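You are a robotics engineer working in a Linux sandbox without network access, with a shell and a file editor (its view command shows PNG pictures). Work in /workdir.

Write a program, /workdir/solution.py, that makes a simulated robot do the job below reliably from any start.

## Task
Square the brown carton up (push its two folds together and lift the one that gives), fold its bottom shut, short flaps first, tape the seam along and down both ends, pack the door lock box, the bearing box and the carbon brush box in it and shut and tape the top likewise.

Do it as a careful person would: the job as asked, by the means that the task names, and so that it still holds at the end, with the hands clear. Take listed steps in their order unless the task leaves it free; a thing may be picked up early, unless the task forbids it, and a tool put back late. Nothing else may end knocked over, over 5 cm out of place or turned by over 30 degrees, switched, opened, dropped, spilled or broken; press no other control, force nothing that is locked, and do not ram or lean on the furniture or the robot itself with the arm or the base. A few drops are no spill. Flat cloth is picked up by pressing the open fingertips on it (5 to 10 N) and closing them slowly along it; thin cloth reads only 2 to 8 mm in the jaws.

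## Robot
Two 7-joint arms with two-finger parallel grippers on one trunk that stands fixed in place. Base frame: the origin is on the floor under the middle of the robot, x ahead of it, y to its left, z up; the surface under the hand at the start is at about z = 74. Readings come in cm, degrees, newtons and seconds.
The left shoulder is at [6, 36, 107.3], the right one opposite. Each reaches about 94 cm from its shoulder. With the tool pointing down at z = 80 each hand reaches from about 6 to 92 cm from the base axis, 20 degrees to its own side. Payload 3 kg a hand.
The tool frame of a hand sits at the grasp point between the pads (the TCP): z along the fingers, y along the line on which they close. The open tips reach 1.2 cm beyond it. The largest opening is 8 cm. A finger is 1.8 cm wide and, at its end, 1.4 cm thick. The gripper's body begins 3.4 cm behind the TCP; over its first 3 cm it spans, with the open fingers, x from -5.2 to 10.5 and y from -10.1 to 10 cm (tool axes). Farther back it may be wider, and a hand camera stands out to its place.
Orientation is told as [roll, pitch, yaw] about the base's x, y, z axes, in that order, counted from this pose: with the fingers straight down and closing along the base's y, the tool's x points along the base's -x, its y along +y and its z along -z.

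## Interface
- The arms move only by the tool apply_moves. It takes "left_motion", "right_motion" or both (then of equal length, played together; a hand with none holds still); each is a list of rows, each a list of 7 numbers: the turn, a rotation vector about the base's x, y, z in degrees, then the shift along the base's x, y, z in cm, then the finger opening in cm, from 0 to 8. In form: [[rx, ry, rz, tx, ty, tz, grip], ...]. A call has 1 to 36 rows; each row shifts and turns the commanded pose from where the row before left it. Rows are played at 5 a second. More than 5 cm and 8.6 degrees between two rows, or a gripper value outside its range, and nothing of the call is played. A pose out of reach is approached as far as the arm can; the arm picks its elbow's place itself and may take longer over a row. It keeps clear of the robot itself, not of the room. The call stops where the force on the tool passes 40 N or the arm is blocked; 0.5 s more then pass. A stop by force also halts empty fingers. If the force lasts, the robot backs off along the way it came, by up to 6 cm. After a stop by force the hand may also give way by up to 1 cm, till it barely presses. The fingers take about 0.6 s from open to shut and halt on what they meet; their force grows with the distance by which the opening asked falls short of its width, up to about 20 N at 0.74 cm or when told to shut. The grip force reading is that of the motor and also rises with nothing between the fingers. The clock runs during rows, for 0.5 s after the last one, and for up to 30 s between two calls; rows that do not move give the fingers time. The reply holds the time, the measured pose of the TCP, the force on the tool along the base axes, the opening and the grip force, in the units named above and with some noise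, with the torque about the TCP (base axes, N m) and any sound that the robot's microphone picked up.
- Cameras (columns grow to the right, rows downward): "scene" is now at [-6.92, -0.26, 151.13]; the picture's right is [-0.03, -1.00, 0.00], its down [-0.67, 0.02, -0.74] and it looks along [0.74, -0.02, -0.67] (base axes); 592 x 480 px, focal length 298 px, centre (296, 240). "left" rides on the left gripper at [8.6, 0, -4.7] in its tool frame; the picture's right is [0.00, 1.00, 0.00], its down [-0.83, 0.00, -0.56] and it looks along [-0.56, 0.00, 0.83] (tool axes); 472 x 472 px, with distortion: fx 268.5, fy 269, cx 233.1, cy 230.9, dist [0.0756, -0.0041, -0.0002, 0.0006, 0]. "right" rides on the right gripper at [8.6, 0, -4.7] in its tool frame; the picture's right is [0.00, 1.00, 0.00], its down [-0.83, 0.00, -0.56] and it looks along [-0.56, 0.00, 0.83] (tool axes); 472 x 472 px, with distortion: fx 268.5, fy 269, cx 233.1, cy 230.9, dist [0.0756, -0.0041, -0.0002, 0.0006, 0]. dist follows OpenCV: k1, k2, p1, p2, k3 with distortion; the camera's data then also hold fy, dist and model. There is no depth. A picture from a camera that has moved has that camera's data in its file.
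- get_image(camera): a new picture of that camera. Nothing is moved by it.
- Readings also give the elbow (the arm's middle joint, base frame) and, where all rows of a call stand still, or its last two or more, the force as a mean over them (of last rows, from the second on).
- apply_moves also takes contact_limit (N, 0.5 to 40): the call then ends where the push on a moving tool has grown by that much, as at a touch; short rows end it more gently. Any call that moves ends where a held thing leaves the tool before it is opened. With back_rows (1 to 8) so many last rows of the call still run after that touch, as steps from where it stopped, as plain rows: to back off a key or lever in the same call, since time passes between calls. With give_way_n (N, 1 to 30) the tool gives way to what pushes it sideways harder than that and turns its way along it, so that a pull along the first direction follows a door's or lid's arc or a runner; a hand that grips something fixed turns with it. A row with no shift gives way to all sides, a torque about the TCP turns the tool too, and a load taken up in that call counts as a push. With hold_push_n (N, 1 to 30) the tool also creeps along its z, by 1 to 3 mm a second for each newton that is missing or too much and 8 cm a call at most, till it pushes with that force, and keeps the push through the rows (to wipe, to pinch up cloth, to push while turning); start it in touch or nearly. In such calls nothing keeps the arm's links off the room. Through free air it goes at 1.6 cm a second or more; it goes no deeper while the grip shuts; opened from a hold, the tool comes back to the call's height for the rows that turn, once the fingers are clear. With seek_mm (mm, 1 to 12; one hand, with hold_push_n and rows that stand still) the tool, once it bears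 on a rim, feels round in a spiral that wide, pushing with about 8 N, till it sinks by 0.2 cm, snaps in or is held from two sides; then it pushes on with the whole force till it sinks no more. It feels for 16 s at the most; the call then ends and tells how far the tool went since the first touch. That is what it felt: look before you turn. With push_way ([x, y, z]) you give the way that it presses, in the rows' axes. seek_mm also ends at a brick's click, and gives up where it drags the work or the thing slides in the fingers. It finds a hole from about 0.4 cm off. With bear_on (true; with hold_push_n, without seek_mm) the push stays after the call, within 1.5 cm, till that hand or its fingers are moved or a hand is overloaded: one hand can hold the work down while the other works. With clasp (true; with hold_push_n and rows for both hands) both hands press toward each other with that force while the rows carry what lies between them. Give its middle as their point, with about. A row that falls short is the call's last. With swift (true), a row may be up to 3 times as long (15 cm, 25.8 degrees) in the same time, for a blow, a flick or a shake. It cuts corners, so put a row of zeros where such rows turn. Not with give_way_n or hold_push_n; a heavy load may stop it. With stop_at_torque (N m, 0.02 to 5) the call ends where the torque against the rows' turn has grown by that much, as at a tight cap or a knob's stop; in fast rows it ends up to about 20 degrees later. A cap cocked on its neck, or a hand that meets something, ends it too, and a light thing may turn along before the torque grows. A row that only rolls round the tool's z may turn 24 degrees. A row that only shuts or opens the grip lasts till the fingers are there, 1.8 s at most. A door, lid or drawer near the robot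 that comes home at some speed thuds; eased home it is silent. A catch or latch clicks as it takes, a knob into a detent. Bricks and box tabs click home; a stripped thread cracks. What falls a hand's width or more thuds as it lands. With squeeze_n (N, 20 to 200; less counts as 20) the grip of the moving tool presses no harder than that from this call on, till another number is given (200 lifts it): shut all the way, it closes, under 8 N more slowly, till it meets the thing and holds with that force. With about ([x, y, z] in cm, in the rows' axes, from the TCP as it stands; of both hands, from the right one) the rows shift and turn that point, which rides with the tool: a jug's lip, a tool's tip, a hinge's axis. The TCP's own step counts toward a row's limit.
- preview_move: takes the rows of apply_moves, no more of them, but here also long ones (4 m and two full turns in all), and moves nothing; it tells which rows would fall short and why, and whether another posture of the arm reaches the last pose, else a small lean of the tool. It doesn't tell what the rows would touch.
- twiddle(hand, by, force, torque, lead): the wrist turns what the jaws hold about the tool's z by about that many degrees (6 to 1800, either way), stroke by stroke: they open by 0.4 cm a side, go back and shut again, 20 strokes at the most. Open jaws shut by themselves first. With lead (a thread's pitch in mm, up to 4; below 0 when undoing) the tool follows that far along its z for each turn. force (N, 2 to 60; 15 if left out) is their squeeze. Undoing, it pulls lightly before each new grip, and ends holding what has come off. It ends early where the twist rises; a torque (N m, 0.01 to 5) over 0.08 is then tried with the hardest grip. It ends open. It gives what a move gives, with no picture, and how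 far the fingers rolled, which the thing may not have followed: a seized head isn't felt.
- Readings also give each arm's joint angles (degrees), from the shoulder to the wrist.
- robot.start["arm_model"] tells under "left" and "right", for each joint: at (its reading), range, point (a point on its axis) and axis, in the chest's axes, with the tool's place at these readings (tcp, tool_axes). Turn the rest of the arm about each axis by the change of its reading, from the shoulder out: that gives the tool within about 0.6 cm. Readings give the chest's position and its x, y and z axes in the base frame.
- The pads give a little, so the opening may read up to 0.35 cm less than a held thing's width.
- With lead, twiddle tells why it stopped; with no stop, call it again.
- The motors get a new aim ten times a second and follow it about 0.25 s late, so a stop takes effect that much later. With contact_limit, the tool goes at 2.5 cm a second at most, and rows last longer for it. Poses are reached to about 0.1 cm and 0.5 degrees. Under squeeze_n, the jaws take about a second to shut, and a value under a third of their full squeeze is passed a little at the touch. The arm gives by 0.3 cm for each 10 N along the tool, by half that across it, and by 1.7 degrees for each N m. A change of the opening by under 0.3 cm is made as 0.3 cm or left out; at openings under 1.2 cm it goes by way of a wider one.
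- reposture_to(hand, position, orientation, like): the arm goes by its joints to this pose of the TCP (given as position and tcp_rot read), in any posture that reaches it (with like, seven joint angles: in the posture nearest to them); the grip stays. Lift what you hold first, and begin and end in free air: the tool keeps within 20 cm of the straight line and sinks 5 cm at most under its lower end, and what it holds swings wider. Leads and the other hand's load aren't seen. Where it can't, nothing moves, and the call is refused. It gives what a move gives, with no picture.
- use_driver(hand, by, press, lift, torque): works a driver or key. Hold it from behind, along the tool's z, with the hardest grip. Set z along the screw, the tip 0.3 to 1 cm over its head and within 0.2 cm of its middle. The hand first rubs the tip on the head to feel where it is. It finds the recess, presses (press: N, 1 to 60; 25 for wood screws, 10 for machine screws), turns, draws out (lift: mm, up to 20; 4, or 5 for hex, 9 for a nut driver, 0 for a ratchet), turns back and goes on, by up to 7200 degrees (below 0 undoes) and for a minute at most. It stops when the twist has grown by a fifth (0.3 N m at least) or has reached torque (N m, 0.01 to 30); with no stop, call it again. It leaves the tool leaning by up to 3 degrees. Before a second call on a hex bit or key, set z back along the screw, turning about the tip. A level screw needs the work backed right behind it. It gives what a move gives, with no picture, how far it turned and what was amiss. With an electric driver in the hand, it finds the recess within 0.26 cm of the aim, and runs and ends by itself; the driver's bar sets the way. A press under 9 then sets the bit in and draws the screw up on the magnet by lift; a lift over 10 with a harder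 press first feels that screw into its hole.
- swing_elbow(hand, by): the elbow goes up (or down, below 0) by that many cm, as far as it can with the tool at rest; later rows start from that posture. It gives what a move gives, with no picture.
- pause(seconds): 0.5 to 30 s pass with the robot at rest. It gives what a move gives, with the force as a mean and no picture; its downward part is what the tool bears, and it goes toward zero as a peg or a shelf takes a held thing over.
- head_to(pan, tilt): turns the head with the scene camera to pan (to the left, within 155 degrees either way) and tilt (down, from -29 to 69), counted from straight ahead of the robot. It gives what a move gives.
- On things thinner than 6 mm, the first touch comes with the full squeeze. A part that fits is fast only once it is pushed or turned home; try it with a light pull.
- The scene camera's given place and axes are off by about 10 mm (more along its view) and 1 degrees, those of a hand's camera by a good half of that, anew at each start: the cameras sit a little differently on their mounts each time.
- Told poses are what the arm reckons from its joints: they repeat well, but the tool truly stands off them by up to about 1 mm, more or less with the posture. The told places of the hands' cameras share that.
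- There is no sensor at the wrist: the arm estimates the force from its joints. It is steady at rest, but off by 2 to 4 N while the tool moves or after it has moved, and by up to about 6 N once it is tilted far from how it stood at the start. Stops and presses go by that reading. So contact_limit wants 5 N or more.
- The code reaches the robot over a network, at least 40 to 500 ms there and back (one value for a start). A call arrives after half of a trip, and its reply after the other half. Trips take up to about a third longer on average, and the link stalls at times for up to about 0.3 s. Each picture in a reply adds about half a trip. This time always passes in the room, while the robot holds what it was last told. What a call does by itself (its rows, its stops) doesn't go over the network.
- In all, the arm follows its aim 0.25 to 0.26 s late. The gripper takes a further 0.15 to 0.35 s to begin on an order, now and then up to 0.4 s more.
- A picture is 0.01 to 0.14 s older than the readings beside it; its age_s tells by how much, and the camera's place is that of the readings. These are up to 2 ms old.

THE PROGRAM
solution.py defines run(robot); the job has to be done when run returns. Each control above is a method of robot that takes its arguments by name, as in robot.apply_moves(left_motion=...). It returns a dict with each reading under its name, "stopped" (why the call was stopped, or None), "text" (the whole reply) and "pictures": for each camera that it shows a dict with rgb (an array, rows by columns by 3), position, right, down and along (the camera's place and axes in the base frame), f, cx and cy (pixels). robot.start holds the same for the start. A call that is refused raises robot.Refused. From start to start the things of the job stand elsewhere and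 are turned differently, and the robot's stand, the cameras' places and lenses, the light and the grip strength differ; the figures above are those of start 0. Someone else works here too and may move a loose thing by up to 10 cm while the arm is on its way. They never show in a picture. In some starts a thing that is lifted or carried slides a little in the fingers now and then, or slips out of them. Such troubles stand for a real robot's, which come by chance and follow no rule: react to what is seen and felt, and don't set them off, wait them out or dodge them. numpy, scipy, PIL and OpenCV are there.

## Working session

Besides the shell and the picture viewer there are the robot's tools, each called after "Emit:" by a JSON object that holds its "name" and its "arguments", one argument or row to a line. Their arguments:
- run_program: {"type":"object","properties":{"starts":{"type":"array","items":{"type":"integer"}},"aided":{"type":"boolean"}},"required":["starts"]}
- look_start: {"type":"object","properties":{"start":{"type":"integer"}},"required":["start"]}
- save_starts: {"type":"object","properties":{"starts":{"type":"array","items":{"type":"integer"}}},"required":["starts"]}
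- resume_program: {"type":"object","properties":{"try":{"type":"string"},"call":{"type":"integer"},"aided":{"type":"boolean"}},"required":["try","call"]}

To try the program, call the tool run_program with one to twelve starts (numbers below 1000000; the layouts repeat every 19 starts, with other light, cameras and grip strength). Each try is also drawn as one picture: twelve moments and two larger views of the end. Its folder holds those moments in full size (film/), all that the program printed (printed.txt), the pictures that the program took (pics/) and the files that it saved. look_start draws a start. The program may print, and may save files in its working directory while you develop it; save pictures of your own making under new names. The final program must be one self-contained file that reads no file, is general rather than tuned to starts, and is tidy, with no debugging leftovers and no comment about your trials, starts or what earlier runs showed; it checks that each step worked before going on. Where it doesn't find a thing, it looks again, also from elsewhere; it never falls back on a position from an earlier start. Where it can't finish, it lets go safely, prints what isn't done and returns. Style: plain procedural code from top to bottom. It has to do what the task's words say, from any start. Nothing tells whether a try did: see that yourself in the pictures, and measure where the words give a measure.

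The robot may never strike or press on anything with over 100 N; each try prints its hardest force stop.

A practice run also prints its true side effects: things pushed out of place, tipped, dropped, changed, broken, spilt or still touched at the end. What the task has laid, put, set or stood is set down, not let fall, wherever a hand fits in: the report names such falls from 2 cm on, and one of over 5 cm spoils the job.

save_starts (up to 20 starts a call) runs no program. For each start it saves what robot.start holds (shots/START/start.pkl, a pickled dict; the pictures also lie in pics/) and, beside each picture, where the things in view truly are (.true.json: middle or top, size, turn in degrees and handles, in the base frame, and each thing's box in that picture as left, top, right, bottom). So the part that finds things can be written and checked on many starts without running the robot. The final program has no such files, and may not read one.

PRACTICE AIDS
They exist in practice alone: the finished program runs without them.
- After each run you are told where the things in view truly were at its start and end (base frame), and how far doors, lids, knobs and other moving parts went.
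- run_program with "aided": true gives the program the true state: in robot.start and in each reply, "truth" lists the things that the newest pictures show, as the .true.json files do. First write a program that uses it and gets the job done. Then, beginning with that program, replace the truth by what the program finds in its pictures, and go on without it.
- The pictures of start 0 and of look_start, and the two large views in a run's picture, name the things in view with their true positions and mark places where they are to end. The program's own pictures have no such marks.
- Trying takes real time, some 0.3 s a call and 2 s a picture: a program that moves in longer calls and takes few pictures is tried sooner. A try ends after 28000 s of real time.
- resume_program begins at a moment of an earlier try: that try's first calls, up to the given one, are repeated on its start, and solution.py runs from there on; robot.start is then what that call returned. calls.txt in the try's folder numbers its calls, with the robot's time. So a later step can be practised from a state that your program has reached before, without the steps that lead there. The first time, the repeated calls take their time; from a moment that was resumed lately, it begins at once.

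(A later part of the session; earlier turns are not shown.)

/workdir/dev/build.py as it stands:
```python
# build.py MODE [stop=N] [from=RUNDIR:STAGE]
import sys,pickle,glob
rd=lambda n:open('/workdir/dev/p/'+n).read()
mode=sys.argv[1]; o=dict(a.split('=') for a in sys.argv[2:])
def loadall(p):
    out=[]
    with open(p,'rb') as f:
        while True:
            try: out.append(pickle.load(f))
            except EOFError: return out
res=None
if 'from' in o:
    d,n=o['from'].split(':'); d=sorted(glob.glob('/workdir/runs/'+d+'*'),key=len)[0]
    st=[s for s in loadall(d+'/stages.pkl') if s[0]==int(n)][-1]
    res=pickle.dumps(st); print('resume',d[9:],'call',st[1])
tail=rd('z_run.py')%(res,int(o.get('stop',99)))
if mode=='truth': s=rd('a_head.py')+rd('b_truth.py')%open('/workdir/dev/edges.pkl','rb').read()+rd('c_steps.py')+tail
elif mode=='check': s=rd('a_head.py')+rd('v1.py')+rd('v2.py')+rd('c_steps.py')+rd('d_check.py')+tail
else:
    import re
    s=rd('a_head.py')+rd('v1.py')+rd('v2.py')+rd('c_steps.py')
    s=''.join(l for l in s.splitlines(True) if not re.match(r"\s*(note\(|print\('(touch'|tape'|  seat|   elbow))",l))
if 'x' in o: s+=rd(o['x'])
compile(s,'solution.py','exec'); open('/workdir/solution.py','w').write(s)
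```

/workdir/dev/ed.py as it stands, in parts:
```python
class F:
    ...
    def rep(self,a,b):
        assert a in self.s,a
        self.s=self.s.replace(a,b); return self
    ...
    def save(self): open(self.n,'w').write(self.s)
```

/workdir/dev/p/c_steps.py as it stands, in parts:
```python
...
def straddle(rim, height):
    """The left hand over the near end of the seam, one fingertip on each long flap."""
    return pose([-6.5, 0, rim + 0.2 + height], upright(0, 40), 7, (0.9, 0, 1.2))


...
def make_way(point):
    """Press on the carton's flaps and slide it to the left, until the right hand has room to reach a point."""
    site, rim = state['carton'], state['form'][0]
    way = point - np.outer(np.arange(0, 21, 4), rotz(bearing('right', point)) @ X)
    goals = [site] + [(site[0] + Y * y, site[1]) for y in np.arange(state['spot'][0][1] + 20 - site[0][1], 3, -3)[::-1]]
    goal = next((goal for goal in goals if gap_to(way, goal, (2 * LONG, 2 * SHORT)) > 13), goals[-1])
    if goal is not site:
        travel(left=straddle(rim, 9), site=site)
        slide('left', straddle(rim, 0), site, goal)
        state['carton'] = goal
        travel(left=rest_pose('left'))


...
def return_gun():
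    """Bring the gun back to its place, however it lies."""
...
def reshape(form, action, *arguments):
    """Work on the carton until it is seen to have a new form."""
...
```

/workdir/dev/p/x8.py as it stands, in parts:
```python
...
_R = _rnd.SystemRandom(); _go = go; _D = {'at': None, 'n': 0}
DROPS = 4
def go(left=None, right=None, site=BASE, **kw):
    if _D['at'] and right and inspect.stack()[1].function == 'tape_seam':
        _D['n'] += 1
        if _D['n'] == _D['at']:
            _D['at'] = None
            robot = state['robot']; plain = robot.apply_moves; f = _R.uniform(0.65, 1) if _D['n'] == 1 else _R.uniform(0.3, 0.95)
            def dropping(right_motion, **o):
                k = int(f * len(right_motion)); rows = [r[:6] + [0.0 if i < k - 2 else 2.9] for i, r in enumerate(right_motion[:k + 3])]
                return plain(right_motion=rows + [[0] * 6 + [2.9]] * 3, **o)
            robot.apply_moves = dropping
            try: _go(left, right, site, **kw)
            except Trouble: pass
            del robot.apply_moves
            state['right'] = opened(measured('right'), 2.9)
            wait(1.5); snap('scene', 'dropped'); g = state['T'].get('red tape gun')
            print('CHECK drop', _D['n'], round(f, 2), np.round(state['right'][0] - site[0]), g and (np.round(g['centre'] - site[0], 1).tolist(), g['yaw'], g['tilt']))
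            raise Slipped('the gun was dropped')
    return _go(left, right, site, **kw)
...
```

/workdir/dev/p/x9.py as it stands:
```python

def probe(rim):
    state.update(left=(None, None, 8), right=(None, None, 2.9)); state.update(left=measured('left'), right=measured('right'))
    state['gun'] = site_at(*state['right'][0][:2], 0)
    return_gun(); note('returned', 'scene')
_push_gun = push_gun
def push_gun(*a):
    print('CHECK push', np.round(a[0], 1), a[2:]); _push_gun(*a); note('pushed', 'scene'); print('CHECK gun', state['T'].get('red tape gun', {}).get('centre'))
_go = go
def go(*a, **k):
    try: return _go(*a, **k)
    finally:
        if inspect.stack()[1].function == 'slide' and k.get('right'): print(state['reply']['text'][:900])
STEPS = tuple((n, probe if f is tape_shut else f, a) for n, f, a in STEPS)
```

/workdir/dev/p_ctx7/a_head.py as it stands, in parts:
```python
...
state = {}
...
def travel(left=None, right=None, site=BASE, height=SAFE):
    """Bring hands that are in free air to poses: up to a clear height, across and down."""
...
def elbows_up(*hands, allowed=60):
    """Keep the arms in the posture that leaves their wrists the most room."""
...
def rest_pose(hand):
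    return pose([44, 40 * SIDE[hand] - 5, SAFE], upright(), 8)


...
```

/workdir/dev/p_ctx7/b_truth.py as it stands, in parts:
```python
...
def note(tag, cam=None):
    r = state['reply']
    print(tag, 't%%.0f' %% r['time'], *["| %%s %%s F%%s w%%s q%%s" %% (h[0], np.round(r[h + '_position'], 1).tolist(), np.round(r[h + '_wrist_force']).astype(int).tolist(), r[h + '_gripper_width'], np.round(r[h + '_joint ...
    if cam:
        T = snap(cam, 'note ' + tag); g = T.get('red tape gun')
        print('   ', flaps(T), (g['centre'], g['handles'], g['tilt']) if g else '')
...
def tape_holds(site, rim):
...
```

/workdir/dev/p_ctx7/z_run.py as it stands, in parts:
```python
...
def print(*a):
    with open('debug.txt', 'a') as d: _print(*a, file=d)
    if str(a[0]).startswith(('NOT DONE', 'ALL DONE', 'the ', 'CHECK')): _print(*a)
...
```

Emit:
{"name": "resume_program", "arguments": {
  "try": "runs/079_start148",
  "call": 290,
  "aided": true
}}

```text
start 148: the program ran to its end; ended at 811 s after 75 calls; force stops 0; side effects: none; picture: runs/085_start148/film.png
truly, at the start (base frame, cm): brown carton middle [72.9, -14.0, 74.2], turned -118.0 degrees; door lock box middle [78.6, 14.5, 76.0], turned -93.0 degrees; brown carton inside top [68.9, -11.9, 81.3], turned -118.0 degrees; bearing box middle [56.9, 5.0, 75.0], turned -28.0 degrees; carbon brush box middle [73.2, 26.8, 75.3], turned -133.0 degrees; brown carton right wall middle [64.9, -29.0, 74.4], turned to 2.0 degrees (shut 90.0, open 0.0); brown carton right bottom flap middle [57.7, -25.2, 74.4], turned to -0.0 degrees (shut 90.0, open 0.0); brown carton back wall middle [66.4, -26.3, 75.1], turned to 178.0 degrees (shut 90.0, open 0.0); brown carton back bottom flap middle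 [58.7, -22.3, 75.1], turned to 0.0 degrees (shut 90.0, open 0.0); brown carton back top flap middle [74.0, -30.4, 75.1], turned to 0.0 degrees (shut 90.0, open 0.0); brown carton front bottom flap middle [65.2, -9.9, 74.2], turned to 0.0 degrees (shut 90.0, open 0.0); brown carton left wall middle [74.3, -11.3, 74.8], turned to 2.0 degrees (shut 90.0, open 0.0); brown carton left bottom flap middle [67.0, -7.5, 74.8], turned to 0.0 degrees (shut 90.0, open 0.0); brown carton front top flap middle [80.5, -18.0, 74.2], turned to 0.0 degrees (shut 90.0, open 0.0); red tape gun middle [79.4, -49.4, 76.9], turned 4.0 degrees; brown carton left top flap middle [81.6, -15.1, 74.8], turned to 0.0 degrees (shut 90.0, open 0.0)
truly, at the end (base frame, cm): brown carton middle [62.1, 1.4, 79.2], turned -1.0 degrees; door lock box middle [62.4, -5.1, 76.4], turned -89.0 degrees; bearing box middle [62.5, -4.8, 79.3], turned 90.0 degrees; carbon brush box middle [62.3, -4.7, 81.6], turned -89.0 degrees; brown carton right top flap middle [68.8, -6.0, 84.0], turned to 88.5 degrees (shut 90.0, open 0.0); brown carton front top flap middle [62.0, -1.3, 86.6], turned to 50.4 degrees (shut 90.0, open 0.0); brown carton back top flap middle [62.4, -10.3, 86.6], turned to 49.1 degrees (shut 90.0, open 0.0); brown carton right wall middle [72.4, -6.0, 79.2], turned to 87.5 degrees (shut 90.0, open 0.0); brown carton left top flap middle [55.6, -5.5, 84.0], turned to 88.6 degrees (shut 90.0, open 0.0); red tape gun middle [86.7, 6.3, 76.9], turned -120.0 degrees; brown carton front bottom flap middle [62.0, -2.2, 74.2], turned to 90.0 degrees (shut 90.0, open 0.0); brown carton left wall middle [52.0, -5.6, 79.2], turned to 87.5 degrees (shut 90.0, open 0.0); brown carton left bottom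 flap middle [55.6, -5.5, 74.5], turned to 89.7 degrees (shut 90.0, open 0.0); leaflet middle [104.1, -16.6, 87.3], turned -83.0 degrees
truly, parts that move: brown carton right wall turns from 90 (shut) to 0 (open) degrees: 2 at the start, 2 to 135 on the way, 87.5 at the end; brown carton right bottom flap turns from 90 (shut) to 0 (open) degrees: -0 at the start, -0 to 165.7 on the way, 89.7 at the end; brown carton back wall turns from 90 (shut) to 0 (open) degrees: 178 at the start, 45 to 178 on the way, 92.5 at the end; brown carton back bottom flap turns from 90 (shut) to 0 (open) degrees: 0 at the start, 0 to 90.4 on the way, 90 at the end; brown carton back top flap turns from 90 (shut) to 0 (open) degrees: 0 at the start, -101.2 to 90.3 on the way, 49.1 at the end; brown carton front bottom flap turns from 90 (shut) to 0 (open) degrees: 0 at the start, -0.2 to 90.3 on the way, 90 at the end; brown carton left wall turns from 90 (shut) to 0 (open) degrees: 2 at the start, 2 to 135 on the way, 87.5 at the end; brown carton left bottom flap turns from 90 (shut) to 0 (open) degrees: 0 at the start, 0 to 166.4 on the way, 89.7 at the end
CHECK drop 2 0.94 [ 14.   1. 106.] ([23.1, 12.3, 76.9], -120.0, 0)
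the gun was dropped
NOT DONE: tape the top - Trouble('the tape gun is not back in its place') | line ['probe:1554', 'return_gun:1243']
```

```bash
cd /workdir/runs/085_start148; grep -A90 'CHECK drop' debug.txt | cut -c1-230
```

```text
CHECK drop 2 0.94 [ 14.   1. 106.] ([23.1, 12.3, 76.9], -120.0, 0)
the gun was dropped
      c312 apply t740.0 | l [54.4, -5.8, 96.9] F[-2, -4, -1] w6.97 | r [77.8, -5.2, 106.1] F[1, 2, 1] w2.89  
      c313 apply t743.9 | l [44.0, 35.0, 108.1] F[-1, 0, 0] w7.97 | r [77.8, -5.2, 106.2] F[1, 1, 1] w2.89  
dropped t744 | l [44.0, 35.0, 108.1] F[-1, 0, 0] w7.97 q[14, -31, -11, 147, -6, 63, 7] | r [77.8, -5.2, 106.2] F[1, 1, 1] w2.89 q[10, 41, 0, 78, 85, 74, 56] 
   gun ([86.7, 6.3, 76.9], -120.0, 0, [74.0, 79.8], [[89.9, 15.2, 76.9]])
      c315 apply t749.3 | l [44.0, 35.0, 108.1] F[-2, -1, 0] w7.97 | r [73.2, -6.6, 104.0] F[1, 2, 1] w7.93  
  see find tape gun [86.7 10.1] -120.3 share 0.83 [] moved [ 8.9 15.3] ERR [-0.32 -0.1 ] -0.3 
  see find tape gun [84.3  7.8] -124.5 share 0.40 [] moved [ 6.5 13. ] ERR [-2.74 -2.38] -4.5 
      c317 apply t752.2 | l [44.0, 35.0, 108.1] F[-4, 0, -1] w7.97 | r [73.1, 0.0, 106.9] F[0, 1, 1] w7.93  
  see find tape gun [86.7 10.1] -120.4 share 0.85 [] moved [0.1 0.1] ERR [-0.26 -0.04] -0.4 
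  see find tape gun [94.7 23.2] 59.4 share 0.51 [] moved [ 8.  13.1] ERR [ 7.72 13.  ] -0.6 
      c319 apply t756.9 | l [54.0, 3.5, 108.0] F[-2, -2, 0] w6.97 | r [73.2, -0.1, 106.9] F[0, 2, -1] w7.93  
a hand fell 16 cm short of its aim
      c320 apply t761.1 | l [54.0, 3.5, 108.0] F[0, 0, 0] w6.97 | r [74.7, 0.9, 101.0] F[-1, 1, 0] w7.93  
  see find tape gun [86.7 10. ] -120.4 share 0.82 [] moved [-0.1 -0.1] ERR [-0.34 -0.13] -0.4 
  see find tape gun [94.7 23.1] 60.9 share 0.43 [] moved [ 7.9 13. ] ERR [ 7.67 12.95] 0.9 
      c323 swing t763.6 | l [54.0, 3.5, 108.0] F[0, 0, 0] w6.97 | r [74.7, 0.9, 101.0] F[-1, 1, 0] w7.93  
   elbow right [-17.3, 61.9, 72.6, 78.9, -68.5, 62.4, 29.5] [-17.3, 61.9, 72.6, 78.9, -68.4, 62.4, 29.5] [36.1, -37.1, 120.01] 763.6
      c324 apply t764.9 | l [54.0, 3.5, 108.0] F[0, 0, 0] w6.97 | r [74.7, 0.9, 101.0] F[-1, 1, 0] w7.93  
a hand fell 16 cm short of its aim
      c325 apply t766.5 | l [54.0, 3.5, 108.0] F[0, 0, 0] w6.97 | r [74.7, 0.8, 101.1] F[-1, 0, -2] w7.93  
  see find tape gun [86.6 10. ] -120.4 share 0.80 [] moved [-0. -0.] ERR [-0.37 -0.13] -0.4 
  see find tape gun [94.7 23.3] 60.4 share 0.44 [] moved [ 8.1 13.2] ERR [ 7.74 13.08] 0.4 
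      c328 swing t769.1 | l [54.0, 3.5, 108.0] F[0, 0, 0] w6.97 | r [74.7, 0.8, 101.1] F[-1, -1, 0] w7.93  
   elbow right [-17.4, 61.7, 72.7, 79.0, -68.4, 62.4, 29.4] [-16.8, 59.7, 70.2, 79.4, -65.6, 60.7, 28.9] [35.69, -36.89, 120.8] 769.1
      c329 apply t770.5 | l [54.0, 3.5, 108.0] F[0, 0, 0] w6.97 | r [74.7, 0.8, 101.1] F[-1, -2, 0] w7.93  
a hand fell 16 cm short of its aim
      c330 apply t772.1 | l [54.0, 3.5, 108.0] F[0, 0, 0] w6.97 | r [74.6, 0.7, 101.1] F[0, 0, -1] w7.93  
  see find tape gun [86.7 10. ] -120.4 share 0.83 [] moved [ 0. -0.] ERR [-0.32 -0.15] -0.4 
  see find tape gun [94.8 23.3] 60.8 share 0.48 [] moved [ 8.2 13.2] ERR [ 7.8  13.07] 0.8 
      c333 swing t774.5 | l [54.0, 3.5, 108.0] F[-1, 0, 0] w6.97 | r [74.7, 0.7, 101.1] F[0, 0, -1] w7.93  
   elbow right [-16.5, 59.7, 70.2, 78.9, -65.3, 61.7, 28.5] [-16.5, 59.7, 70.2, 78.9, -65.3, 61.6, 28.5] [35.7, -36.72, 120.79] 774.5
      c334 apply t775.9 | l [54.0, 3.5, 108.0] F[-1, 0, 0] w6.97 | r [74.7, 0.7, 101.1] F[0, 0, -1] w7.93  
a hand fell 16 cm short of its aim
      c335 apply t778.7 | l [54.0, 3.5, 108.0] F[-1, 0, -1] w6.97 | r [74.6, 0.8, 101.1] F[1, -1, 0] w7.93  
  see find tape gun [86.6 10.1] -120.4 share 0.81 [] moved [-0.  0.] ERR [-0.35 -0.13] -0.4 
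  see find tape gun [94.7 23.2] 61.0 share 0.47 [] moved [ 8.  13.1] ERR [ 7.66 12.99] 1.0 
      c338 swing t781.3 | l [54.0, 3.5, 108.0] F[-1, 0, -1] w6.97 | r [74.6, 0.8, 101.1] F[1, -1, 0] w7.93  
   elbow right [-19.2, 68.3, 80.5, 79.0, -77.3, 67.9, 31.6] [-19.2, 68.3, 80.5, 79.0, -77.3, 67.9, 31.6] [36.89, -38.21, 117.69] 781.3
      c339 apply t782.7 | l [54.0, 3.5, 108.0] F[-1, 0, -1] w6.97 | r [74.6, 0.8, 101.1] F[1, 0, 0] w7.93  
a hand fell 16 cm short of its aim
      c340 apply t784.3 | l [54.0, 3.5, 108.0] F[-1, 0, -1] w6.97 | r [74.6, 0.8, 101.1] F[1, -1, 0] w7.93  
  see find tape gun [86.6 10. ] -120.4 share 0.82 [] moved [-0. -0.] ERR [-0.36 -0.15] -0.4 
  see find tape gun [94.7 23.1] 60.7 share 0.44 [] moved [ 8.1 13.1] ERR [ 7.7  12.93] 0.7 
      c343 swing t786.9 | l [54.0, 3.5, 108.0] F[-2, -2, -1] w6.97 | r [74.6, 0.8, 101.1] F[1, -2, 0] w7.93  
   elbow right [-19.0, 68.5, 80.6, 78.5, -76.7, 68.3, 30.8] [-17.6, 62.7, 73.9, 78.8, -69.2, 63.5, 29.5] [36.21, -37.31, 119.72] 786.9
      c344 apply t788.3 | l [54.0, 3.5, 108.0] F[-2, -1, -1] w6.97 | r [74.7, 0.8, 101.1] F[1, -2, 0] w7.93  
a hand fell 16 cm short of its aim
      c345 apply t790.2 | l [54.0, 3.5, 108.0] F[-2, -1, 0] w6.97 | r [74.7, 0.7, 101.2] F[0, 1, 0] w7.93  
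  see find tape gun [86.6 10. ] -120.4 share 0.80 [] moved [-0. -0.] ERR [-0.36 -0.15] -0.4 
  see find tape gun [94.6 23.1] 61.4 share 0.49 [] moved [ 7.9 13.1] ERR [ 7.58 12.94] 1.4 
      c348 swing t792.7 | l [54.0, 3.5, 108.0] F[-2, -1, 0] w6.97 | r [74.7, 0.7, 101.2] F[0, 1, 0] w7.93  
   elbow right [-18.3, 64.9, 76.6, 78.8, -72.8, 65.6, 30.3] [-18.3, 64.8, 76.6, 78.8, -72.8, 65.6, 30.3] [36.42, -37.59, 118.99] 792.7
      c349 apply t794.1 | l [54.0, 3.5, 108.0] F[-2, -1, 0] w6.97 | r [74.7, 0.7, 101.2] F[0, 1, 0] w7.93  
a hand fell 16 cm short of its aim
      c350 apply t795.7 | l [54.0, 3.5, 108.0] F[-2, 0, -1] w6.97 | r [74.7, 0.7, 101.1] F[1, -2, 0] w7.93  
  see find tape gun [86.7 10. ] -120.4 share 0.80 [] moved [0. 0.] ERR [-0.32 -0.14] -0.4 
  see find tape gun [94.8 23.2] 60.7 share 0.46 [] moved [ 8.1 13.2] ERR [ 7.77 13.01] 0.7 
      c353 swing t798.2 | l [54.0, 3.5, 108.0] F[-2, 0, -1] w6.97 | r [74.6, 0.7, 101.1] F[0, -2, 0] w7.93  
   elbow right [-18.8, 66.2, 78.1, 79.0, -74.5, 66.1, 31.2] [-18.8, 66.2, 78.1, 79.0, -74.5, 66.1, 31.2] [36.61, -37.91, 118.5] 798.2
      c354 apply t799.6 | l [54.0, 3.5, 108.0] F[-2, 0, -1] w6.97 | r [74.6, 0.7, 101.1] F[1, -2, 0] w7.93  
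a hand fell 16 cm short of its aim
      c355 apply t801.2 | l [54.0, 3.5, 108.0] F[-2, 0, -1] w6.97 | r [74.6, 0.8, 101.2] F[0, -1, 0] w7.93  
  see find tape gun [86.6 10.1] -120.4 share 0.80 [] moved [-0.1  0. ] ERR [-0.38 -0.12] -0.4 
  see find tape gun [94.6 23.1] 60.8 share 0.47 [] moved [ 7.9 13.1] ERR [ 7.61 12.93] 0.8 
      c358 swing t803.8 | l [54.0, 3.5, 108.0] F[0, 0, -2] w6.97 | r [74.7, 0.8, 101.1] F[0, 1, 0] w7.93  
   elbow right [-18.8, 66.2, 78.2, 79.0, -74.4, 66.2, 30.6] [-17.5, 61.6, 72.7, 79.2, -68.3, 62.4, 29.5] [35.98, -37.2, 120.18] 803.8
      c359 apply t805.1 | l [54.0, 3.5, 108.0] F[0, 0, -2] w6.97 | r [74.7, 0.8, 101.1] F[0, 0, 0] w7.93  
a hand fell 16 cm short of its aim
      c360 apply t806.7 | l [54.0, 3.5, 108.0] F[0, 0, -2] w6.97 | r [74.6, 0.8, 101.1] F[0, -1, 0] w7.93  
  see find tape gun [86.8 10. ] -120.6 share 0.80 [] moved [ 0.1 -0.1] ERR [-0.24 -0.18] -0.6 
  see find tape gun [94.9 23.1] 60.5 share 0.46 [] moved [ 8.2 13. ] ERR [ 7.87 12.92] 0.5 
      c363 swing t809.2 | l [54.0, 3.5, 108.0] F[0, 0, -2] w6.97 | r [74.6, 0.7, 101.1] F[0, 2, 0] w7.93  
   elbow right [-17.3, 61.6, 72.6, 79.0, -68.1, 63.0, 29.3] [-17.4, 61.6, 72.6, 79.1, -68.1, 62.8, 29.4] [36.02, -37.2, 120.19] 809.2
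      c364 apply t810.6 | l [54.0, 3.5, 108.0] F[0, 0, -2] w6.97 | r [74.6, 0.7, 101.1] F[0, 2, 0] w7.93  
a hand fell 16 cm short of its aim
NOT DONE: tape the top - Trouble('the tape gun is not back in its place') | line ['probe:1554', 'return_gun:1243']
trouble t811 | l [54.0, 3.5, 108.0] F[0, 0, -2] w6.97 q[15, -4, 21, 130, -31, 32, 59] | r [74.6, 0.7, 101.1] F[0, 2, 0] w7.93 q[-17, 62, 73, 79, -68, 63, 29] 
   gun ([86.7, 6.3, 76.9], -120.0, 0, [74.0, 79.8], [[89.9, 15.2, 76.9]])
```

View /workdir/runs/085_start148/film.png

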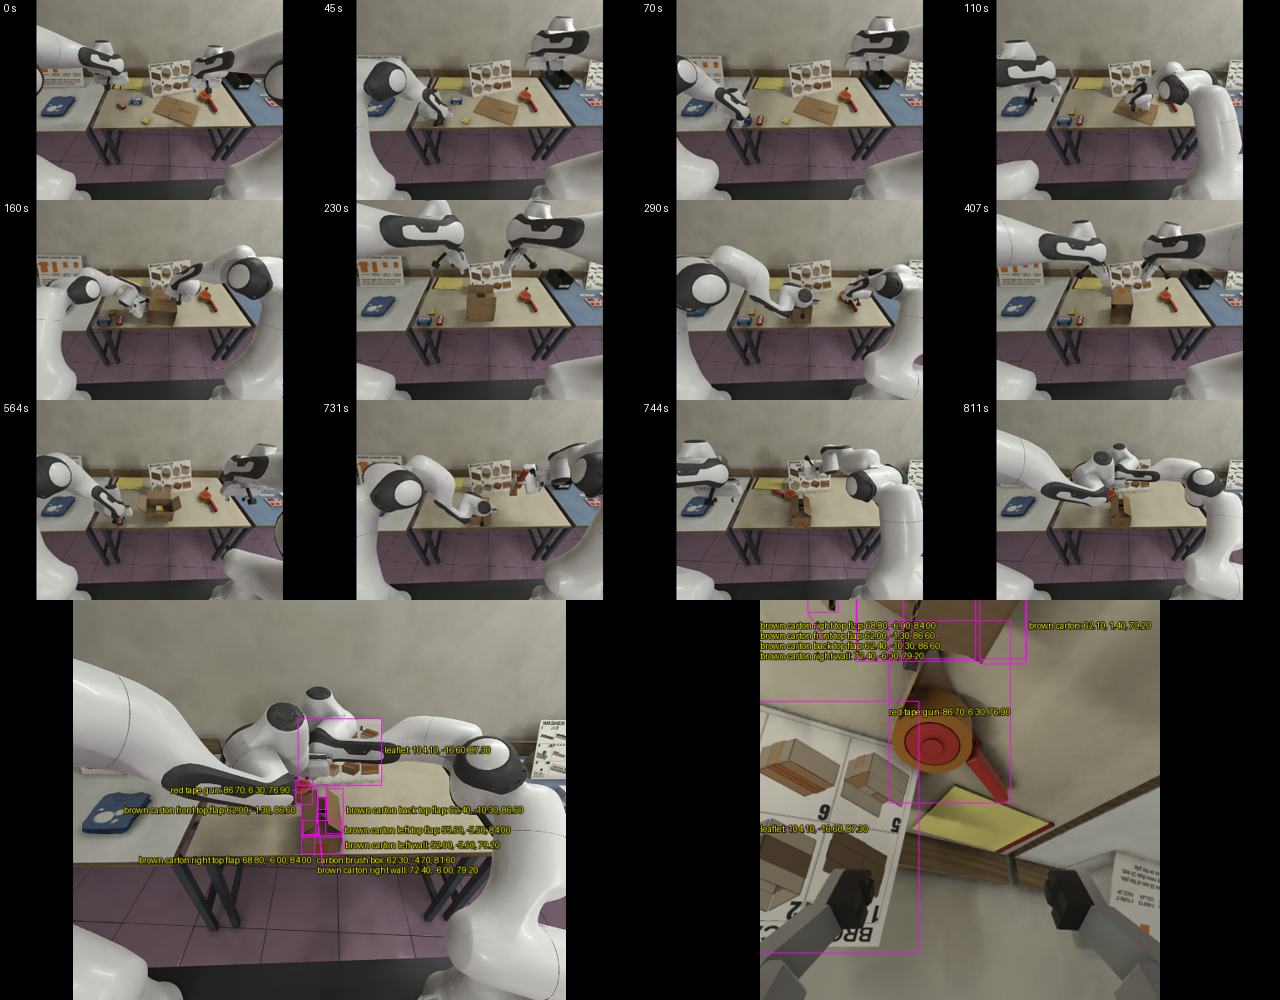

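```bash
cd /workdir/dev; python - <<'E'
from ed import F
f=F('c_steps.py')
f.rep("""    if goal is not site:
        travel(left=straddle(rim, 9), site=site)
""","""    if goal is not site:
        travel(right=rest_pose('right'))
        elbows_up('right', allowed=25)
        travel(left=straddle(rim, 9), site=site)
""")
f.save()
s=open('p/x9.py').read()
s=s.replace("print(state['reply']['text'][:900])","pass").replace("return_gun(); note('returned', 'scene')","return_gun(); note('returned', 'scene'); tape_holds(rim); reshape(state['form'], centre, rim)")
open('p/x9.py','w').write(s)
E
python build.py check x=x9.py from=079_start148:10 stop=11; sed -n 308,316p ../runs/085_start148/calls.txt
```

```text
resume runs/079_start148 call 290
308 730.7 s apply_moves
309 735.1 s apply_moves
310 737.3 s pause
311 737.6 s get_image
312 740.0 s apply_moves
313 743.9 s apply_moves
314 744.1 s get_image
315 749.3 s apply_moves
316 749.6 s get_image
```

Emit:
{"name": "resume_program", "arguments": {
  "try": "runs/085_start148",
  "call": 314,
  "aided": true
}}

```text
start 148: the program ran to its end; ended at 895 s after 55 calls; force stops 0; side effects: none; picture: runs/086_start148/film.png
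truly, at the start (base frame, cm): brown carton middle [72.9, -14.0, 74.2], turned -118.0 degrees; door lock box middle [78.6, 14.5, 76.0], turned -93.0 degrees; brown carton inside top [68.9, -11.9, 81.3], turned -118.0 degrees; bearing box middle [56.9, 5.0, 75.0], turned -28.0 degrees; carbon brush box middle [73.2, 26.8, 75.3], turned -133.0 degrees; brown carton right wall middle [64.9, -29.0, 74.4], turned to 2.0 degrees (shut 90.0, open 0.0); brown carton right bottom flap middle [57.7, -25.2, 74.4], turned to -0.0 degrees (shut 90.0, open 0.0); brown carton back wall middle [66.4, -26.3, 75.1], turned to 178.0 degrees (shut 90.0, open 0.0); brown carton back bottom flap middle [58.7, -22.3, 75.1], turned to 0.0 degrees (shut 90.0, open 0.0); brown carton back top flap middle [74.0, -30.4, 75.1], turned to 0.0 degrees (shut 90.0, open 0.0); brown carton front bottom flap middle [65.2, -9.9, 74.2], turned to 0.0 degrees (shut 90.0, open 0.0); brown carton left wall middle [74.3, -11.3, 74.8], turned to 2.0 degrees (shut 90.0, open 0.0); brown carton left bottom flap middle [67.0, -7.5, 74.8], turned to 0.0 degrees (shut 90.0, open 0.0); brown carton front top flap middle [80.5, -18.0, 74.2], turned to 0.0 degrees (shut 90.0, open 0.0); red tape gun middle [79.4, -49.4, 76.9], turned 4.0 degrees; brown carton left top flap middle [81.6, -15.1, 74.8], turned to 0.0 degrees (shut 90.0, open 0.0)
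truly, at the end (base frame, cm): brown carton middle [64.1, 1.2, 79.2], turned 0.0 degrees; carbon brush box middle [64.4, -4.9, 81.6], turned -89.0 degrees; brown carton front top flap middle [64.0, -1.6, 86.6], turned to 50.3 degrees (shut 90.0, open 0.0); brown carton back top flap middle [64.6, -10.5, 86.7], turned to 49.0 degrees (shut 90.0, open 0.0); brown carton left top flap middle [57.7, -5.8, 84.0], turned to 88.5 degrees (shut 90.0, open 0.0); brown carton back wall middle [64.5, -13.2, 79.2], turned to 92.5 degrees (shut 90.0, open 0.0); brown carton right top flap middle [70.9, -6.2, 84.0], turned to 88.5 degrees (shut 90.0, open 0.0); brown carton left wall middle [54.1, -5.9, 79.2], turned to 87.5 degrees (shut 90.0, open 0.0); brown carton right wall middle [74.5, -6.1, 79.2], turned to 87.5 degrees (shut 90.0, open 0.0)
truly, parts that move: brown carton right wall turns from 90 (shut) to 0 (open) degrees: 2 at the start, 2 to 87.5 on the way, 87.5 at the end; brown carton right bottom flap turns from 90 (shut) to 0 (open) degrees: -0 at the start, -0 to 89.7 on the way, 89.7 at the end; brown carton back wall turns from 90 (shut) to 0 (open) degrees: 178 at the start, 92.5 to 178 on the way, 92.5 at the end; brown carton back bottom flap turns from 90 (shut) to 0 (open) degrees: 0 at the start, 0 to 0 on the way, 0 at the end; brown carton back top flap turns from 90 (shut) to 0 (open) degrees: 0 at the start, 0 to 90.3 on the way, 49 at the end; brown carton front bottom flap turns from 90 (shut) to 0 (open) degrees: 0 at the start, 0 to 90 on the way, 90 at the end; brown carton left wall turns from 90 (shut) to 0 (open) degrees: 2 at the start, 2 to 87.5 on the way, 87.5 at the end; brown carton left bottom flap turns from 90 (shut) to 0 (open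) degrees: 0 at the start, 0 to 89.7 on the way, 89.7 at the end
CHECK push [85.4  2.6  0. ] ()
CHECK gun [78.9, -40.2, 76.9]
```

```bash
cd /workdir/runs; grep -l 'left the tool' 0[5-7]*/debug.txt | while read f; do awk -v f=${f%/*} '/^# /{st=$2} /left the tool/{ if (st==5||st==10) {match($0,/\| r \[[^]]*\]/); print f, "stage", st, substr($0,RSTART,RLENGTH), "after:", last} } /^[a-z]/{last=substr($0,1,12)}' $f; done | head -60
```

```text
058_start112 stage 10 | r [81.6, -14.8, 106.5] after: long in t672
074_start140 stage 5 | r [64.7, -30.2, 114.6] after: long in t283
074_start140 stage 10 | r [76.6, -15.2, 106.6] after: long in t894
074_start140 stage 10 | r [66.3, -54.7, 107.1] after: a held thing
079_start147 stage 10 | r [65.1, -34.3, 107.6] after: long in t736
079_start149 stage 5 | r [73.4, -61.8, 81.6] after: cut t332 | l
079_start150 stage 10 | r [78.1, -20.1, 106.9] after: long in t677
079_start158 stage 10 | r [80.1, -20.5, 107.0] after: long in t780
```

```bash
cd /workdir/dev; sed -i 's/at=2)/at=_R.choice([1, 2, 2, 2, 2]))/; s/else _R.uniform(0.3, 0.95)/else _R.uniform(0.1, 0.65)/; s/DROPS = 4/DROPS = 5/' p/x8.py; grep -n '_R\.' p/x8.py | cut -c1-170; python build.py check x=x8.py from=079_start150:10 stop=11
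```

```text
10:            robot = state['robot']; plain = robot.apply_moves; f = _R.uniform(0.65, 1) if _D['n'] == 1 else _R.uniform(0.1, 0.65)
27:        _D.update(n=0, at=_R.choice([1, 2, 2, 2, 2]))
resume runs/079_start150 call 313
```

Emit:
{"name": "resume_program", "arguments": {
  "try": "runs/079_start150",
  "call": 313,
  "aided": true
}}

```text
start 150: the program ran to its end; ended at 695 s after 34 calls; force stops 0; side effects: wc bearing was dropped, not set down; door lock box was let fall 2 cm into its place; bearing box was let fall 21 cm into its place; picture: runs/087_start150/film.png
truly, at the start (base frame, cm): brown carton middle [75.6, -16.2, 74.2], turned -123.0 degrees; door lock box middle [68.1, 13.5, 76.0], turned -76.0 degrees; brown carton inside top [71.8, -13.8, 81.3], turned -123.0 degrees; bearing box middle [65.8, 1.3, 75.0], turned -97.0 degrees; carbon brush box middle [87.4, 9.0, 75.3], turned 104.0 degrees; brown carton right bottom flap middle [59.4, -25.9, 74.4], turned to -0.0 degrees (shut 90.0, open 0.0); brown carton right wall middle [66.2, -30.4, 74.4], turned to 2.0 degrees (shut 90.0, open 0.0); brown carton back bottom flap middle [60.7, -23.2, 75.1], turned to 0.0 degrees (shut 90.0, open 0.0); brown carton back wall middle [67.9, -27.9, 75.1], turned to 178.0 degrees (shut 90.0, open 0.0); brown carton right top flap middle [73.2, -34.9, 74.4], turned to -0.0 degrees (shut 90.0, open 0.0); brown carton back top flap middle [75.1, -32.6, 75.1], turned to 0.0 degrees (shut 90.0, open 0.0); brown carton front bottom flap middle [68.4, -11.5, 74.2], turned to 0.0 degrees (shut 90.0, open 0.0); brown carton left bottom flap middle [70.3, -9.2, 74.8], turned to 0.0 degrees (shut 90.0, open 0.0); brown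 carton left wall middle [77.2, -13.7, 74.8], turned to 2.0 degrees (shut 90.0, open 0.0); red tape gun middle [84.7, -47.7, 76.9], turned 36.0 degrees; brown carton front top flap middle [82.8, -20.9, 74.2], turned to 0.0 degrees (shut 90.0, open 0.0)
truly, at the end (base frame, cm): brown carton middle [76.0, -7.5, 79.2], turned -94.0 degrees; door lock box middle [70.6, -7.6, 76.4], turned 177.0 degrees; brown carton inside top [68.8, -7.0, 74.8], turned -94.0 degrees; bearing box middle [70.1, -14.6, 75.7], turned 179.0 degrees; carbon brush box middle [72.0, 34.9, 75.3], turned -180.0 degrees; brown carton right top flap middle [68.1, -20.1, 86.3], turned to -48.9 degrees (shut 90.0, open 0.0); brown carton back top flap middle [58.9, -6.9, 86.6], turned to -50.1 degrees (shut 90.0, open 0.0); brown carton front top flap middle [78.7, -7.6, 86.7], turned to -48.2 degrees (shut 90.0, open 0.0); brown carton left top flap middle [69.5, 6.3, 84.9], turned to -74.4 degrees (shut 90.0, open 0.0); brown carton right wall middle [68.2, -17.4, 79.2], turned to 87.8 degrees (shut 90.0, open 0.0); brown carton back wall middle [61.6, -7.1, 79.3], turned to 92.2 degrees (shut 90.0, open 0.0)
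truly, parts that move: brown carton right bottom flap turns from 90 (shut) to 0 (open) degrees: -0 at the start, -0 to 90 on the way, 89.7 at the end; brown carton right wall turns from 90 (shut) to 0 (open) degrees: 2 at the start, 2 to 87.9 on the way, 87.8 at the end; brown carton back bottom flap turns from 90 (shut) to 0 (open) degrees: 0 at the start, 0 to 90.4 on the way, 89.9 at the end; brown carton back wall turns from 90 (shut) to 0 (open) degrees: 178 at the start, 92.1 to 178 on the way, 92.2 at the end; brown carton right top flap turns from 90 (shut) to 0 (open) degrees: -0 at the start, -98 to 0.3 on the way, -48.9 at the end; brown carton back top flap turns from 90 (shut) to 0 (open) degrees: 0 at the start, -100.8 to 1.6 on the way, -50.1 at the end; brown carton front bottom flap turns from 90 (shut) to 0 (open) degrees: 0 at the start, 0 to 90.3 on the way, 90 at the end; brown carton left bottom flap turns from 90 (shut) to 0 (open) degrees: 0 at the start, 0 to 90.2 on the way, 89.7 at the end
the carton is not seen in the shape that it should have
NOT DONE: tape the top - Trouble('the carton is not seen in the shape that it should have') | line ['probe:1557', 'tape_holds:677', 'find_carton:647']
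```

```bash
cd /workdir/runs; wc -l 087_start150/calls.txt 079_start150/calls.txt; sed -n '270,316p' 087_start150/calls.txt | paste - <(sed -n '270,316p' 079_start150/calls.txt); head -30 087_start150/debug.txt | cut -c1-220; grep -n '^#' 079_start150/debug.txt; cat 079_start150/printed.txt
```

```text
  347 087_start150/calls.txt
  361 079_start150/calls.txt
  708 total
270 572.7 s apply_moves	270 569.6 s apply_moves
271 577.7 s apply_moves	271 573.5 s apply_moves
272 580.9 s apply_moves	272 576.5 s apply_moves
273 581.1 s get_image	273 576.7 s get_image
274 582.2 s apply_moves	274 580.1 s apply_moves
275 582.4 s get_image	275 580.2 s get_image
276 582.5 s get_image	276 580.4 s get_image
277 584.9 s apply_moves	277 586.9 s apply_moves
278 587.1 s apply_moves	278 588.9 s apply_moves
279 587.9 s apply_moves	279 592.1 s apply_moves
280 591.4 s apply_moves	280 595.6 s apply_moves
281 592.7 s apply_moves	281 601.4 s apply_moves
282 592.8 s get_image	282 601.5 s get_image
283 593.0 s get_image	283 601.7 s get_image
284 595.2 s apply_moves	284 605.8 s apply_moves
285 596.6 s apply_moves	285 607.2 s apply_moves
286 598.0 s apply_moves	286 611.8 s apply_moves
287 598.9 s apply_moves	287 616.0 s apply_moves
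288 599.7 s apply_moves	288 619.2 s apply_moves
289 599.8 s get_image	289 619.4 s get_image
290 600.0 s get_image	290 619.5 s get_image
291 604.4 s apply_moves	291 623.6 s apply_moves
292 606.4 s apply_moves	292 625.6 s apply_moves
293 608.4 s apply_moves	293 627.5 s apply_moves
294 616.3 s apply_moves	294 635.3 s apply_moves
295 618.6 s apply_moves	295 636.9 s apply_moves
296 624.4 s apply_moves	296 641.9 s apply_moves
297 624.5 s reposture_to	297 646.5 s reposture_to
298 624.7 s get_image	298 646.6 s get_image
299 624.9 s get_image	299 646.8 s get_image
300 627.0 s apply_moves	300 653.2 s apply_moves
301 629.2 s apply_moves	301 655.2 s apply_moves
302 630.0 s apply_moves	302 658.4 s apply_moves
303 633.6 s apply_moves	303 661.9 s apply_moves
304 634.8 s apply_moves	304 667.7 s apply_moves
305 634.9 s get_image	305 667.8 s get_image
306 635.1 s get_image	306 668.0 s get_image
307 637.3 s apply_moves	307 671.8 s apply_moves
308 639.3 s apply_moves	308 673.4 s apply_moves
309 641.7 s apply_moves	309 676.7 s apply_moves
310 644.3 s apply_moves	310 679.9 s apply_moves
311 645.1 s apply_moves	311 683.3 s apply_moves
312 645.2 s get_image	312 683.4 s get_image
313 645.4 s get_image	313 683.6 s get_image
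314 648.5 s apply_moves	314 687.5 s apply_moves
315 652.5 s apply_moves	315 691.5 s apply_moves
316 655.9 s apply_moves	316 692.9 s apply_moves
# 10 tape the top call 313 t 645.4
      c314 apply t648.5 | l [62.4, -5.5, 95.1] F[-2, 2, 2] w6.99 | r [46.5, -48.0, 127.1] F[-1, 0, -1] w7.99  
      c315 apply t652.5 | l [62.5, -5.6, 85.6] F[2, 0, 13] w6.99 | r [46.5, -48.0, 127.1] F[-1, 1, -1] w7.99  
      c316 apply t655.9 | l [62.4, -5.6, 85.4] F[1, 1, 9] w6.99 | r [59.1, -19.7, 113.9] F[-2, 2, 0] w7.99  
  see fit carton [76.5  4.7] 0.3 share 0.49 [  0   0  -3 -10   0] moved [ 7.6 10.4] ERR [ 7.41 12.27] 5.3 babof=90 batf=-51 baw=92 fbof=90 ftf=-48 lbof=90 ltf=-74 lw=88 rbof=90 rtf=-49 rw=88
      c318 apply t658.1 | l [62.4, -5.6, 85.4] F[0, 0, 10] w6.99 | r [53.6, -18.6, 117.9] F[0, 0, 0] w7.99  
  see fit carton [79.2  4.2] -1.5 share 0.35 [ 0  0  0  0 -3] moved [10.3  9.9] ERR [10.2  11.79] 3.5 babof=90 batf=-51 baw=92 fbof=90 ftf=-48 lbof=90 ltf=-74 lw=88 rbof=90 rtf=-49 rw=88
      c320 apply t660.7 | l [62.4, -5.6, 85.4] F[1, 0, 10] w6.99 | r [61.1, -27.2, 122.0] F[-1, 1, -1] w7.99  
  see fit carton [75.8  5.1] -4.2 share 0.51 [0 0 0 0 3] moved [ 6.9 10.8] ERR [ 6.76 12.69] 0.8 babof=90 batf=-51 baw=92 fbof=90 ftf=-48 lbof=90 ltf=-74 lw=88 rbof=90 rtf=-49 rw=88
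      c322 apply t662.5 | l [62.4, -5.5, 94.9] F[-1, 1, 0] w6.99 | r [61.1, -27.2, 122.0] F[0, 1, -1] w7.99  
      c323 apply t666.0 | l [65.9, 19.0, 113.9] F[0, 1, 0] w7.99 | r [66.0, -8.9, 113.8] F[-1, 0, 0] w7.99  
  see fit carton [72.7  3.8] -1.1 share 0.32 [ 0  0  3 -3  6] moved [-3.2 -1.3] ERR [ 3.85 11.09] 2.9 babof=90 batf=-50 baw=92 fbof=90 ftf=-48 lbof=90 ltf=-74 lw=88 rbof=90 rtf=-49 rw=88
  see fit carton [66.5  3.9] -0.9 share 0.32 [ 0  0 -1  0  3] moved [-9.3 -1.2] ERR [-2.33 11.23] 3.1 babof=90 batf=-50 baw=92 fbof=90 ftf=-48 lbof=90 ltf=-74 lw=88 rbof=90 rtf=-49 rw=88
      c326 apply t668.7 | l [60.5, 18.0, 117.8] F[-1, 1, -1] w7.99 | r [60.6, -7.8, 117.9] F[-2, 0, -3] w7.99  
  see fit carton [75.9  3.4] -1.8 share 0.22 [ 0  0 -3 -1 -3] moved [ 0.1 -1.7] ERR [ 7.14 10.71] 2.2 babof=90 batf=-50 baw=92 ftf=-48 lbof=90 ltf=-74 lw=88 rbof=90 rtf=-49 rw=88
  see fit carton [75.8 -1.5] -5.0 share 0.29 [ 0  0 -1 -1 -1] moved [ 0.  -6.6] ERR [7.02 5.78] -1.0 babof=90 batf=-50 baw=92 ftf=-48 lbof=90 ltf=-74 lw=88 rbof=90 rtf=-49 rw=88
      c329 apply t671.9 | l [67.9, 26.7, 122.0] F[-2, 0, 1] w7.99 | r [67.9, -16.4, 122.0] F[0, 0, -1] w7.99  
  see fit carton [65.7 -3.9] 0.5 share 0.33 [ 0  0 10 32  5] moved [-10.1  -9. ] ERR [-3.08  3.41] 4.5 batf=-50 baw=92 ftf=-48 ltf=-74 rtf=-49 rw=88
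  see fit carton [73.6 -4. ] -1.6 share 0.31 [ 0  0 -4 -4  2] moved [-2.2 -9.1] ERR [4.84 3.31] 2.4 batf=-50 baw=92 ftf=-48 ltf=-74 rtf=-49 rw=88
the carton is not seen in the shape that it should have
      c332 apply t676.0 | l [44.0, 34.9, 108.0] F[-1, 0, 1] w7.99 | r [67.9, -16.4, 122.0] F[-1, 2, -1] w7.99  
dropped t676 | l [44.0, 34.9, 108.0] F[-1, 0, 1] w7.99 q[12, -30, -10, 147, -6, 63, 7] | r [67.9, -16.4, 122.0] F[-1, 2, -1] w7.99 q[34, 13, -22, 83, 15, 79, -60] 
   gun None
      c334 apply t679.6 | l [44.1, 34.9, 107.9] F[-2, 0, 1] w7.99 | r [76.1, -47.4, 103.9] F[-1, 1, -2] w7.99  
  see find tape gun [ 82.7 -51. ] 36.3 share 0.89 [] moved [-0.   0.1] ERR [-0.22  0.1 ] 0.3 
  see find tape gun [ 83.1 -51.8] 31.3 share 0.40 [] moved [ 0.4 -0.7] ERR [ 0.2  -0.71] -4.7 
      c336 apply t684.4 | l [44.0, 35.0, 108.0] F[-2, 0, 0] w7.99 | r [55.7, 4.9, 95.3] F[-2, 2, 2] w7.99  
      c338 apply t688.0 | l [66.1, 19.0, 113.8] F[-2, 0, 0] w7.99 | r [66.0, -8.9, 113.8] F[-1, 2, -1] w7.99  
  see fit carton [75.  -3.4] -2.6 share 0.25 [ 0  0 -2 -2  1] moved [-0.9 -8.5] ERR [6.15 3.88] 1.4 babof=90 batf=-50 baw=92 fbof=90 ftf=-48 lbof=90 ltf=-74 lw=88 rbof=90 rtf=-49 rw=88
  see fit carton [72.6  3.7] -1.1 share 0.33 [ 0  0  3 -3  6] moved [-3.2 -1.4] ERR [ 3.85 11.03] 2.9 babof=90 batf=-50 baw=92 fbof=90 ftf=-48 lbof=90 ltf=-74 lw=88 rbof=90 rtf=-49 rw=88
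1:# 0 look over the table call 0 t 0.0
9:# 1 make room call 12 t 12.2
63:# 2 square the carton up call 60 t 105.9
98:# 3 stand it bottom up call 88 t 182.7
111:# 4 fold the bottom shut call 99 t 210.3
136:# 5 tape the bottom call 121 t 264.4
192:# 6 turn the carton over call 168 t 366.3
217:# 7 bend the top flaps out call 190 t 421.9
240:# 8 pack the boxes call 212 t 474.5
305:# 9 fold the top shut call 276 t 580.1
348:# 10 tape the top call 313 t 683.3
the bearing box slipped from the fingers
the tape gun is not to be seen
NOT DONE: tape the top - Trouble('the roll of tape is not to be seen') | line ['tape_shut:1332', 'return_gun:1210', 'find_roll:618']
```

```bash
cd /workdir/runs; for d in 079_start* 074_start*; do echo $d $(grep -m1 '^spot' $d/debug.txt | cut -c13-34) $(cat $d/printed.txt | cut -c1-30 | tr '\n' '|'); done
```

```text
079_start144 [ 64.25, -10. , 0. ALL DONE 772.2|
079_start145 [64.25 , -3.377888 the bearing box slipped from t|ALL DONE 828.8|
079_start146 [64.25 , 1.72486 ALL DONE 738.6|
079_start147 [64.25, -9.5 , 0. ]) ALL DONE 1033.9|
079_start148 [64., -6., 0.]), 0.0) ALL DONE 822.0|
079_start149 [64. , -9.75, 0. ]) the door lock box slipped from|ALL DONE 921.6|
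079_start150 [69., -6., 0.]), 0.0) the bearing box slipped from t|the tape gun is not to be seen|NOT DONE: tape the top - Troub|
079_start151 [ 64. , -14.5, 0. ]) ALL DONE 818.3|
079_start155 [ 64. , -14.5, 0. ]) ALL DONE 717.0|
079_start158 [71.25, -6. , 0. ]) the door lock box slipped from|the tape gun is not to be seen|NOT DONE: tape the top - Troub|
074_start134 [64. , -9.5, 0. ]), 0 the door lock box slipped from|ALL DONE 826.0|
074_start136 [ 64. , -14.75, 0. ALL DONE 794.5|
074_start137 [64., -6., 0.]), 0.0) ALL DONE 866.1|
074_start138 [64.25, -6. , 0. ]) ALL DONE 741.3|
074_start139 [71., -6., 0.]), 0.0) the carton is not seen in the |the carbon brush box slipped f|ALL DONE 1053.5|
074_start140 [64.25, -6. , 0. ]) the bearing box slipped from t|the tape gun is not to be seen|NOT DONE: tape the top - Troub|
074_start141 [64., -6., 0.]), 0.0) ALL DONE 900.8|
074_start142 [64.25, -6. , 0. ]) ALL DONE 808.9|
074_start143 [64., -6., 0.]), 0.0) the carbon brush box slipped f|ALL DONE 1139.7|
074_start152 [ 69. , -14.5, 0. ]) ALL DONE 874.1|
```

```bash
cd /workdir/dev; python build.py check x=x8.py from=074_start152:10 stop=11
```

```text
resume runs/074_start152 call 289
```

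Emit:
{"name": "resume_program", "arguments": {
  "try": "runs/074_start152",
  "call": 289,
  "aided": true
}}

```text
start 152: the program ran to its end; ended at 1759 s after 377 calls; force stops 0; side effects: wc gun on the floor; picture: runs/088_start152/film.png
truly, at the start (base frame, cm): brown carton middle [72.6, -25.1, 74.2], turned -67.0 degrees; door lock box middle [61.1, -6.4, 76.0], turned 73.0 degrees; brown carton inside top [68.5, -26.8, 81.3], turned -67.0 degrees; bearing box middle [73.2, -2.5, 75.0], turned 52.0 degrees; carbon brush box middle [78.8, 14.0, 75.3], turned 53.0 degrees; brown carton left bottom flap middle [63.9, -25.5, 74.8], turned to 0.0 degrees (shut 90.0, open 0.0); brown carton front bottom flap middle [64.7, -28.4, 74.2], turned to 0.0 degrees (shut 90.0, open 0.0); brown carton back bottom flap middle [70.1, -41.3, 75.1], turned to 0.0 degrees (shut 90.0, open 0.0); brown carton right bottom flap middle [71.7, -43.9, 74.4], turned to -0.0 degrees (shut 90.0, open 0.0); brown carton left wall middle [71.5, -22.3, 74.8], turned to 2.0 degrees (shut 90.0, open 0.0); brown carton back wall middle [78.1, -37.9, 75.1], turned to 178.0 degrees (shut 90.0, open 0.0); brown carton left top flap middle [79.1, -19.1, 74.8], turned to 0.0 degrees (shut 90.0, open 0.0); brown carton front top flap middle [80.6, -21.7, 74.2], turned to 0.0 degrees (shut 90.0, open 0.0); brown carton back top flap middle [86.0, -34.6, 75.1], turned to 0.0 degrees (shut 90.0, open 0.0); red tape gun middle [76.8, -58.2, 76.9], turned -11.0 degrees
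truly, at the end (base frame, cm): brown carton middle [67.1, 0.7, 79.2], turned -1.0 degrees; brown carton inside top [67.0, -6.5, 74.8], turned -1.0 degrees; bearing box middle [67.6, -5.3, 79.3], turned -179.0 degrees; carbon brush box middle [67.5, -5.3, 81.6], turned 92.0 degrees; brown carton back top flap middle [67.6, -10.9, 86.6], turned to 50.4 degrees (shut 90.0, open 0.0); brown carton right top flap middle [73.9, -6.7, 84.0], turned to 88.6 degrees (shut 90.0, open 0.0); brown carton front top flap middle [67.1, -2.0, 86.6], turned to 49.5 degrees (shut 90.0, open 0.0); brown carton left top flap middle [60.7, -6.3, 84.0], turned to 88.6 degrees (shut 90.0, open 0.0); brown carton right wall middle [77.5, -6.6, 79.2], turned to 87.3 degrees (shut 90.0, open 0.0); brown carton back wall middle [67.6, -13.7, 79.2], turned to 92.7 degrees (shut 90.0, open 0.0); brown carton left wall middle [57.1, -6.4, 79.2], turned to 87.3 degrees (shut 90.0, open 0.0); brown carton left bottom flap middle [60.7, -6.3, 74.5], turned to 89.7 degrees (shut 90.0, open 0.0)
truly, parts that move: brown carton left bottom flap turns from 90 (shut) to 0 (open) degrees: 0 at the start, 0 to 165.6 on the way, 89.7 at the end; brown carton front bottom flap turns from 90 (shut) to 0 (open) degrees: 0 at the start, 0 to 90.3 on the way, 90 at the end; brown carton back bottom flap turns from 90 (shut) to 0 (open) degrees: 0 at the start, 0 to 90.4 on the way, 90 at the end; brown carton right bottom flap turns from 90 (shut) to 0 (open) degrees: -0 at the start, -0 to 166.3 on the way, 89.7 at the end; brown carton left wall turns from 90 (shut) to 0 (open) degrees: 2 at the start, 2 to 135 on the way, 87.3 at the end; brown carton back wall turns from 90 (shut) to 0 (open) degrees: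 178 at the start, 45 to 178 on the way, 92.7 at the end; brown carton left top flap turns from 90 (shut) to 0 (open) degrees: 0 at the start, -97.6 to 166 on the way, 88.6 at the end; brown carton front top flap turns from 90 (shut) to 0 (open) degrees: 0 at the start, -100 to 90.3 on the way, 49.5 at the end
CHECK drop 2 0.41 [ 12.  -9. 106.] ([20.7, -20.7, 76.7], -152.0, 176)
the gun was dropped
CHECK back 167 [-1.8  0.3  0. ] -1
CHECK drop 2 0.12 [  8. -16. 107.] ([25.3, -34.2, 76.7], -124.0, 176)
the gun was dropped
the tape gun is not to be seen
the tape gun is not to be seen
the tape gun is not to be seen
the tape gun is not to be seen
CHECK back 524 [-3.5  0.4  0. ] -1
CHECK drop 2 0.44 [ 13.  -9. 107.] ([20.9, -13.5, 79.1], -177.0, 90)
the gun was dropped
the tape gun is not to be seen
the tape gun is not to be seen
NOT DONE: tape the top - Trouble('the roll of tape is not to be seen') | line ['probe:1556', 'return_gun:1228', 'find_roll:621']
```

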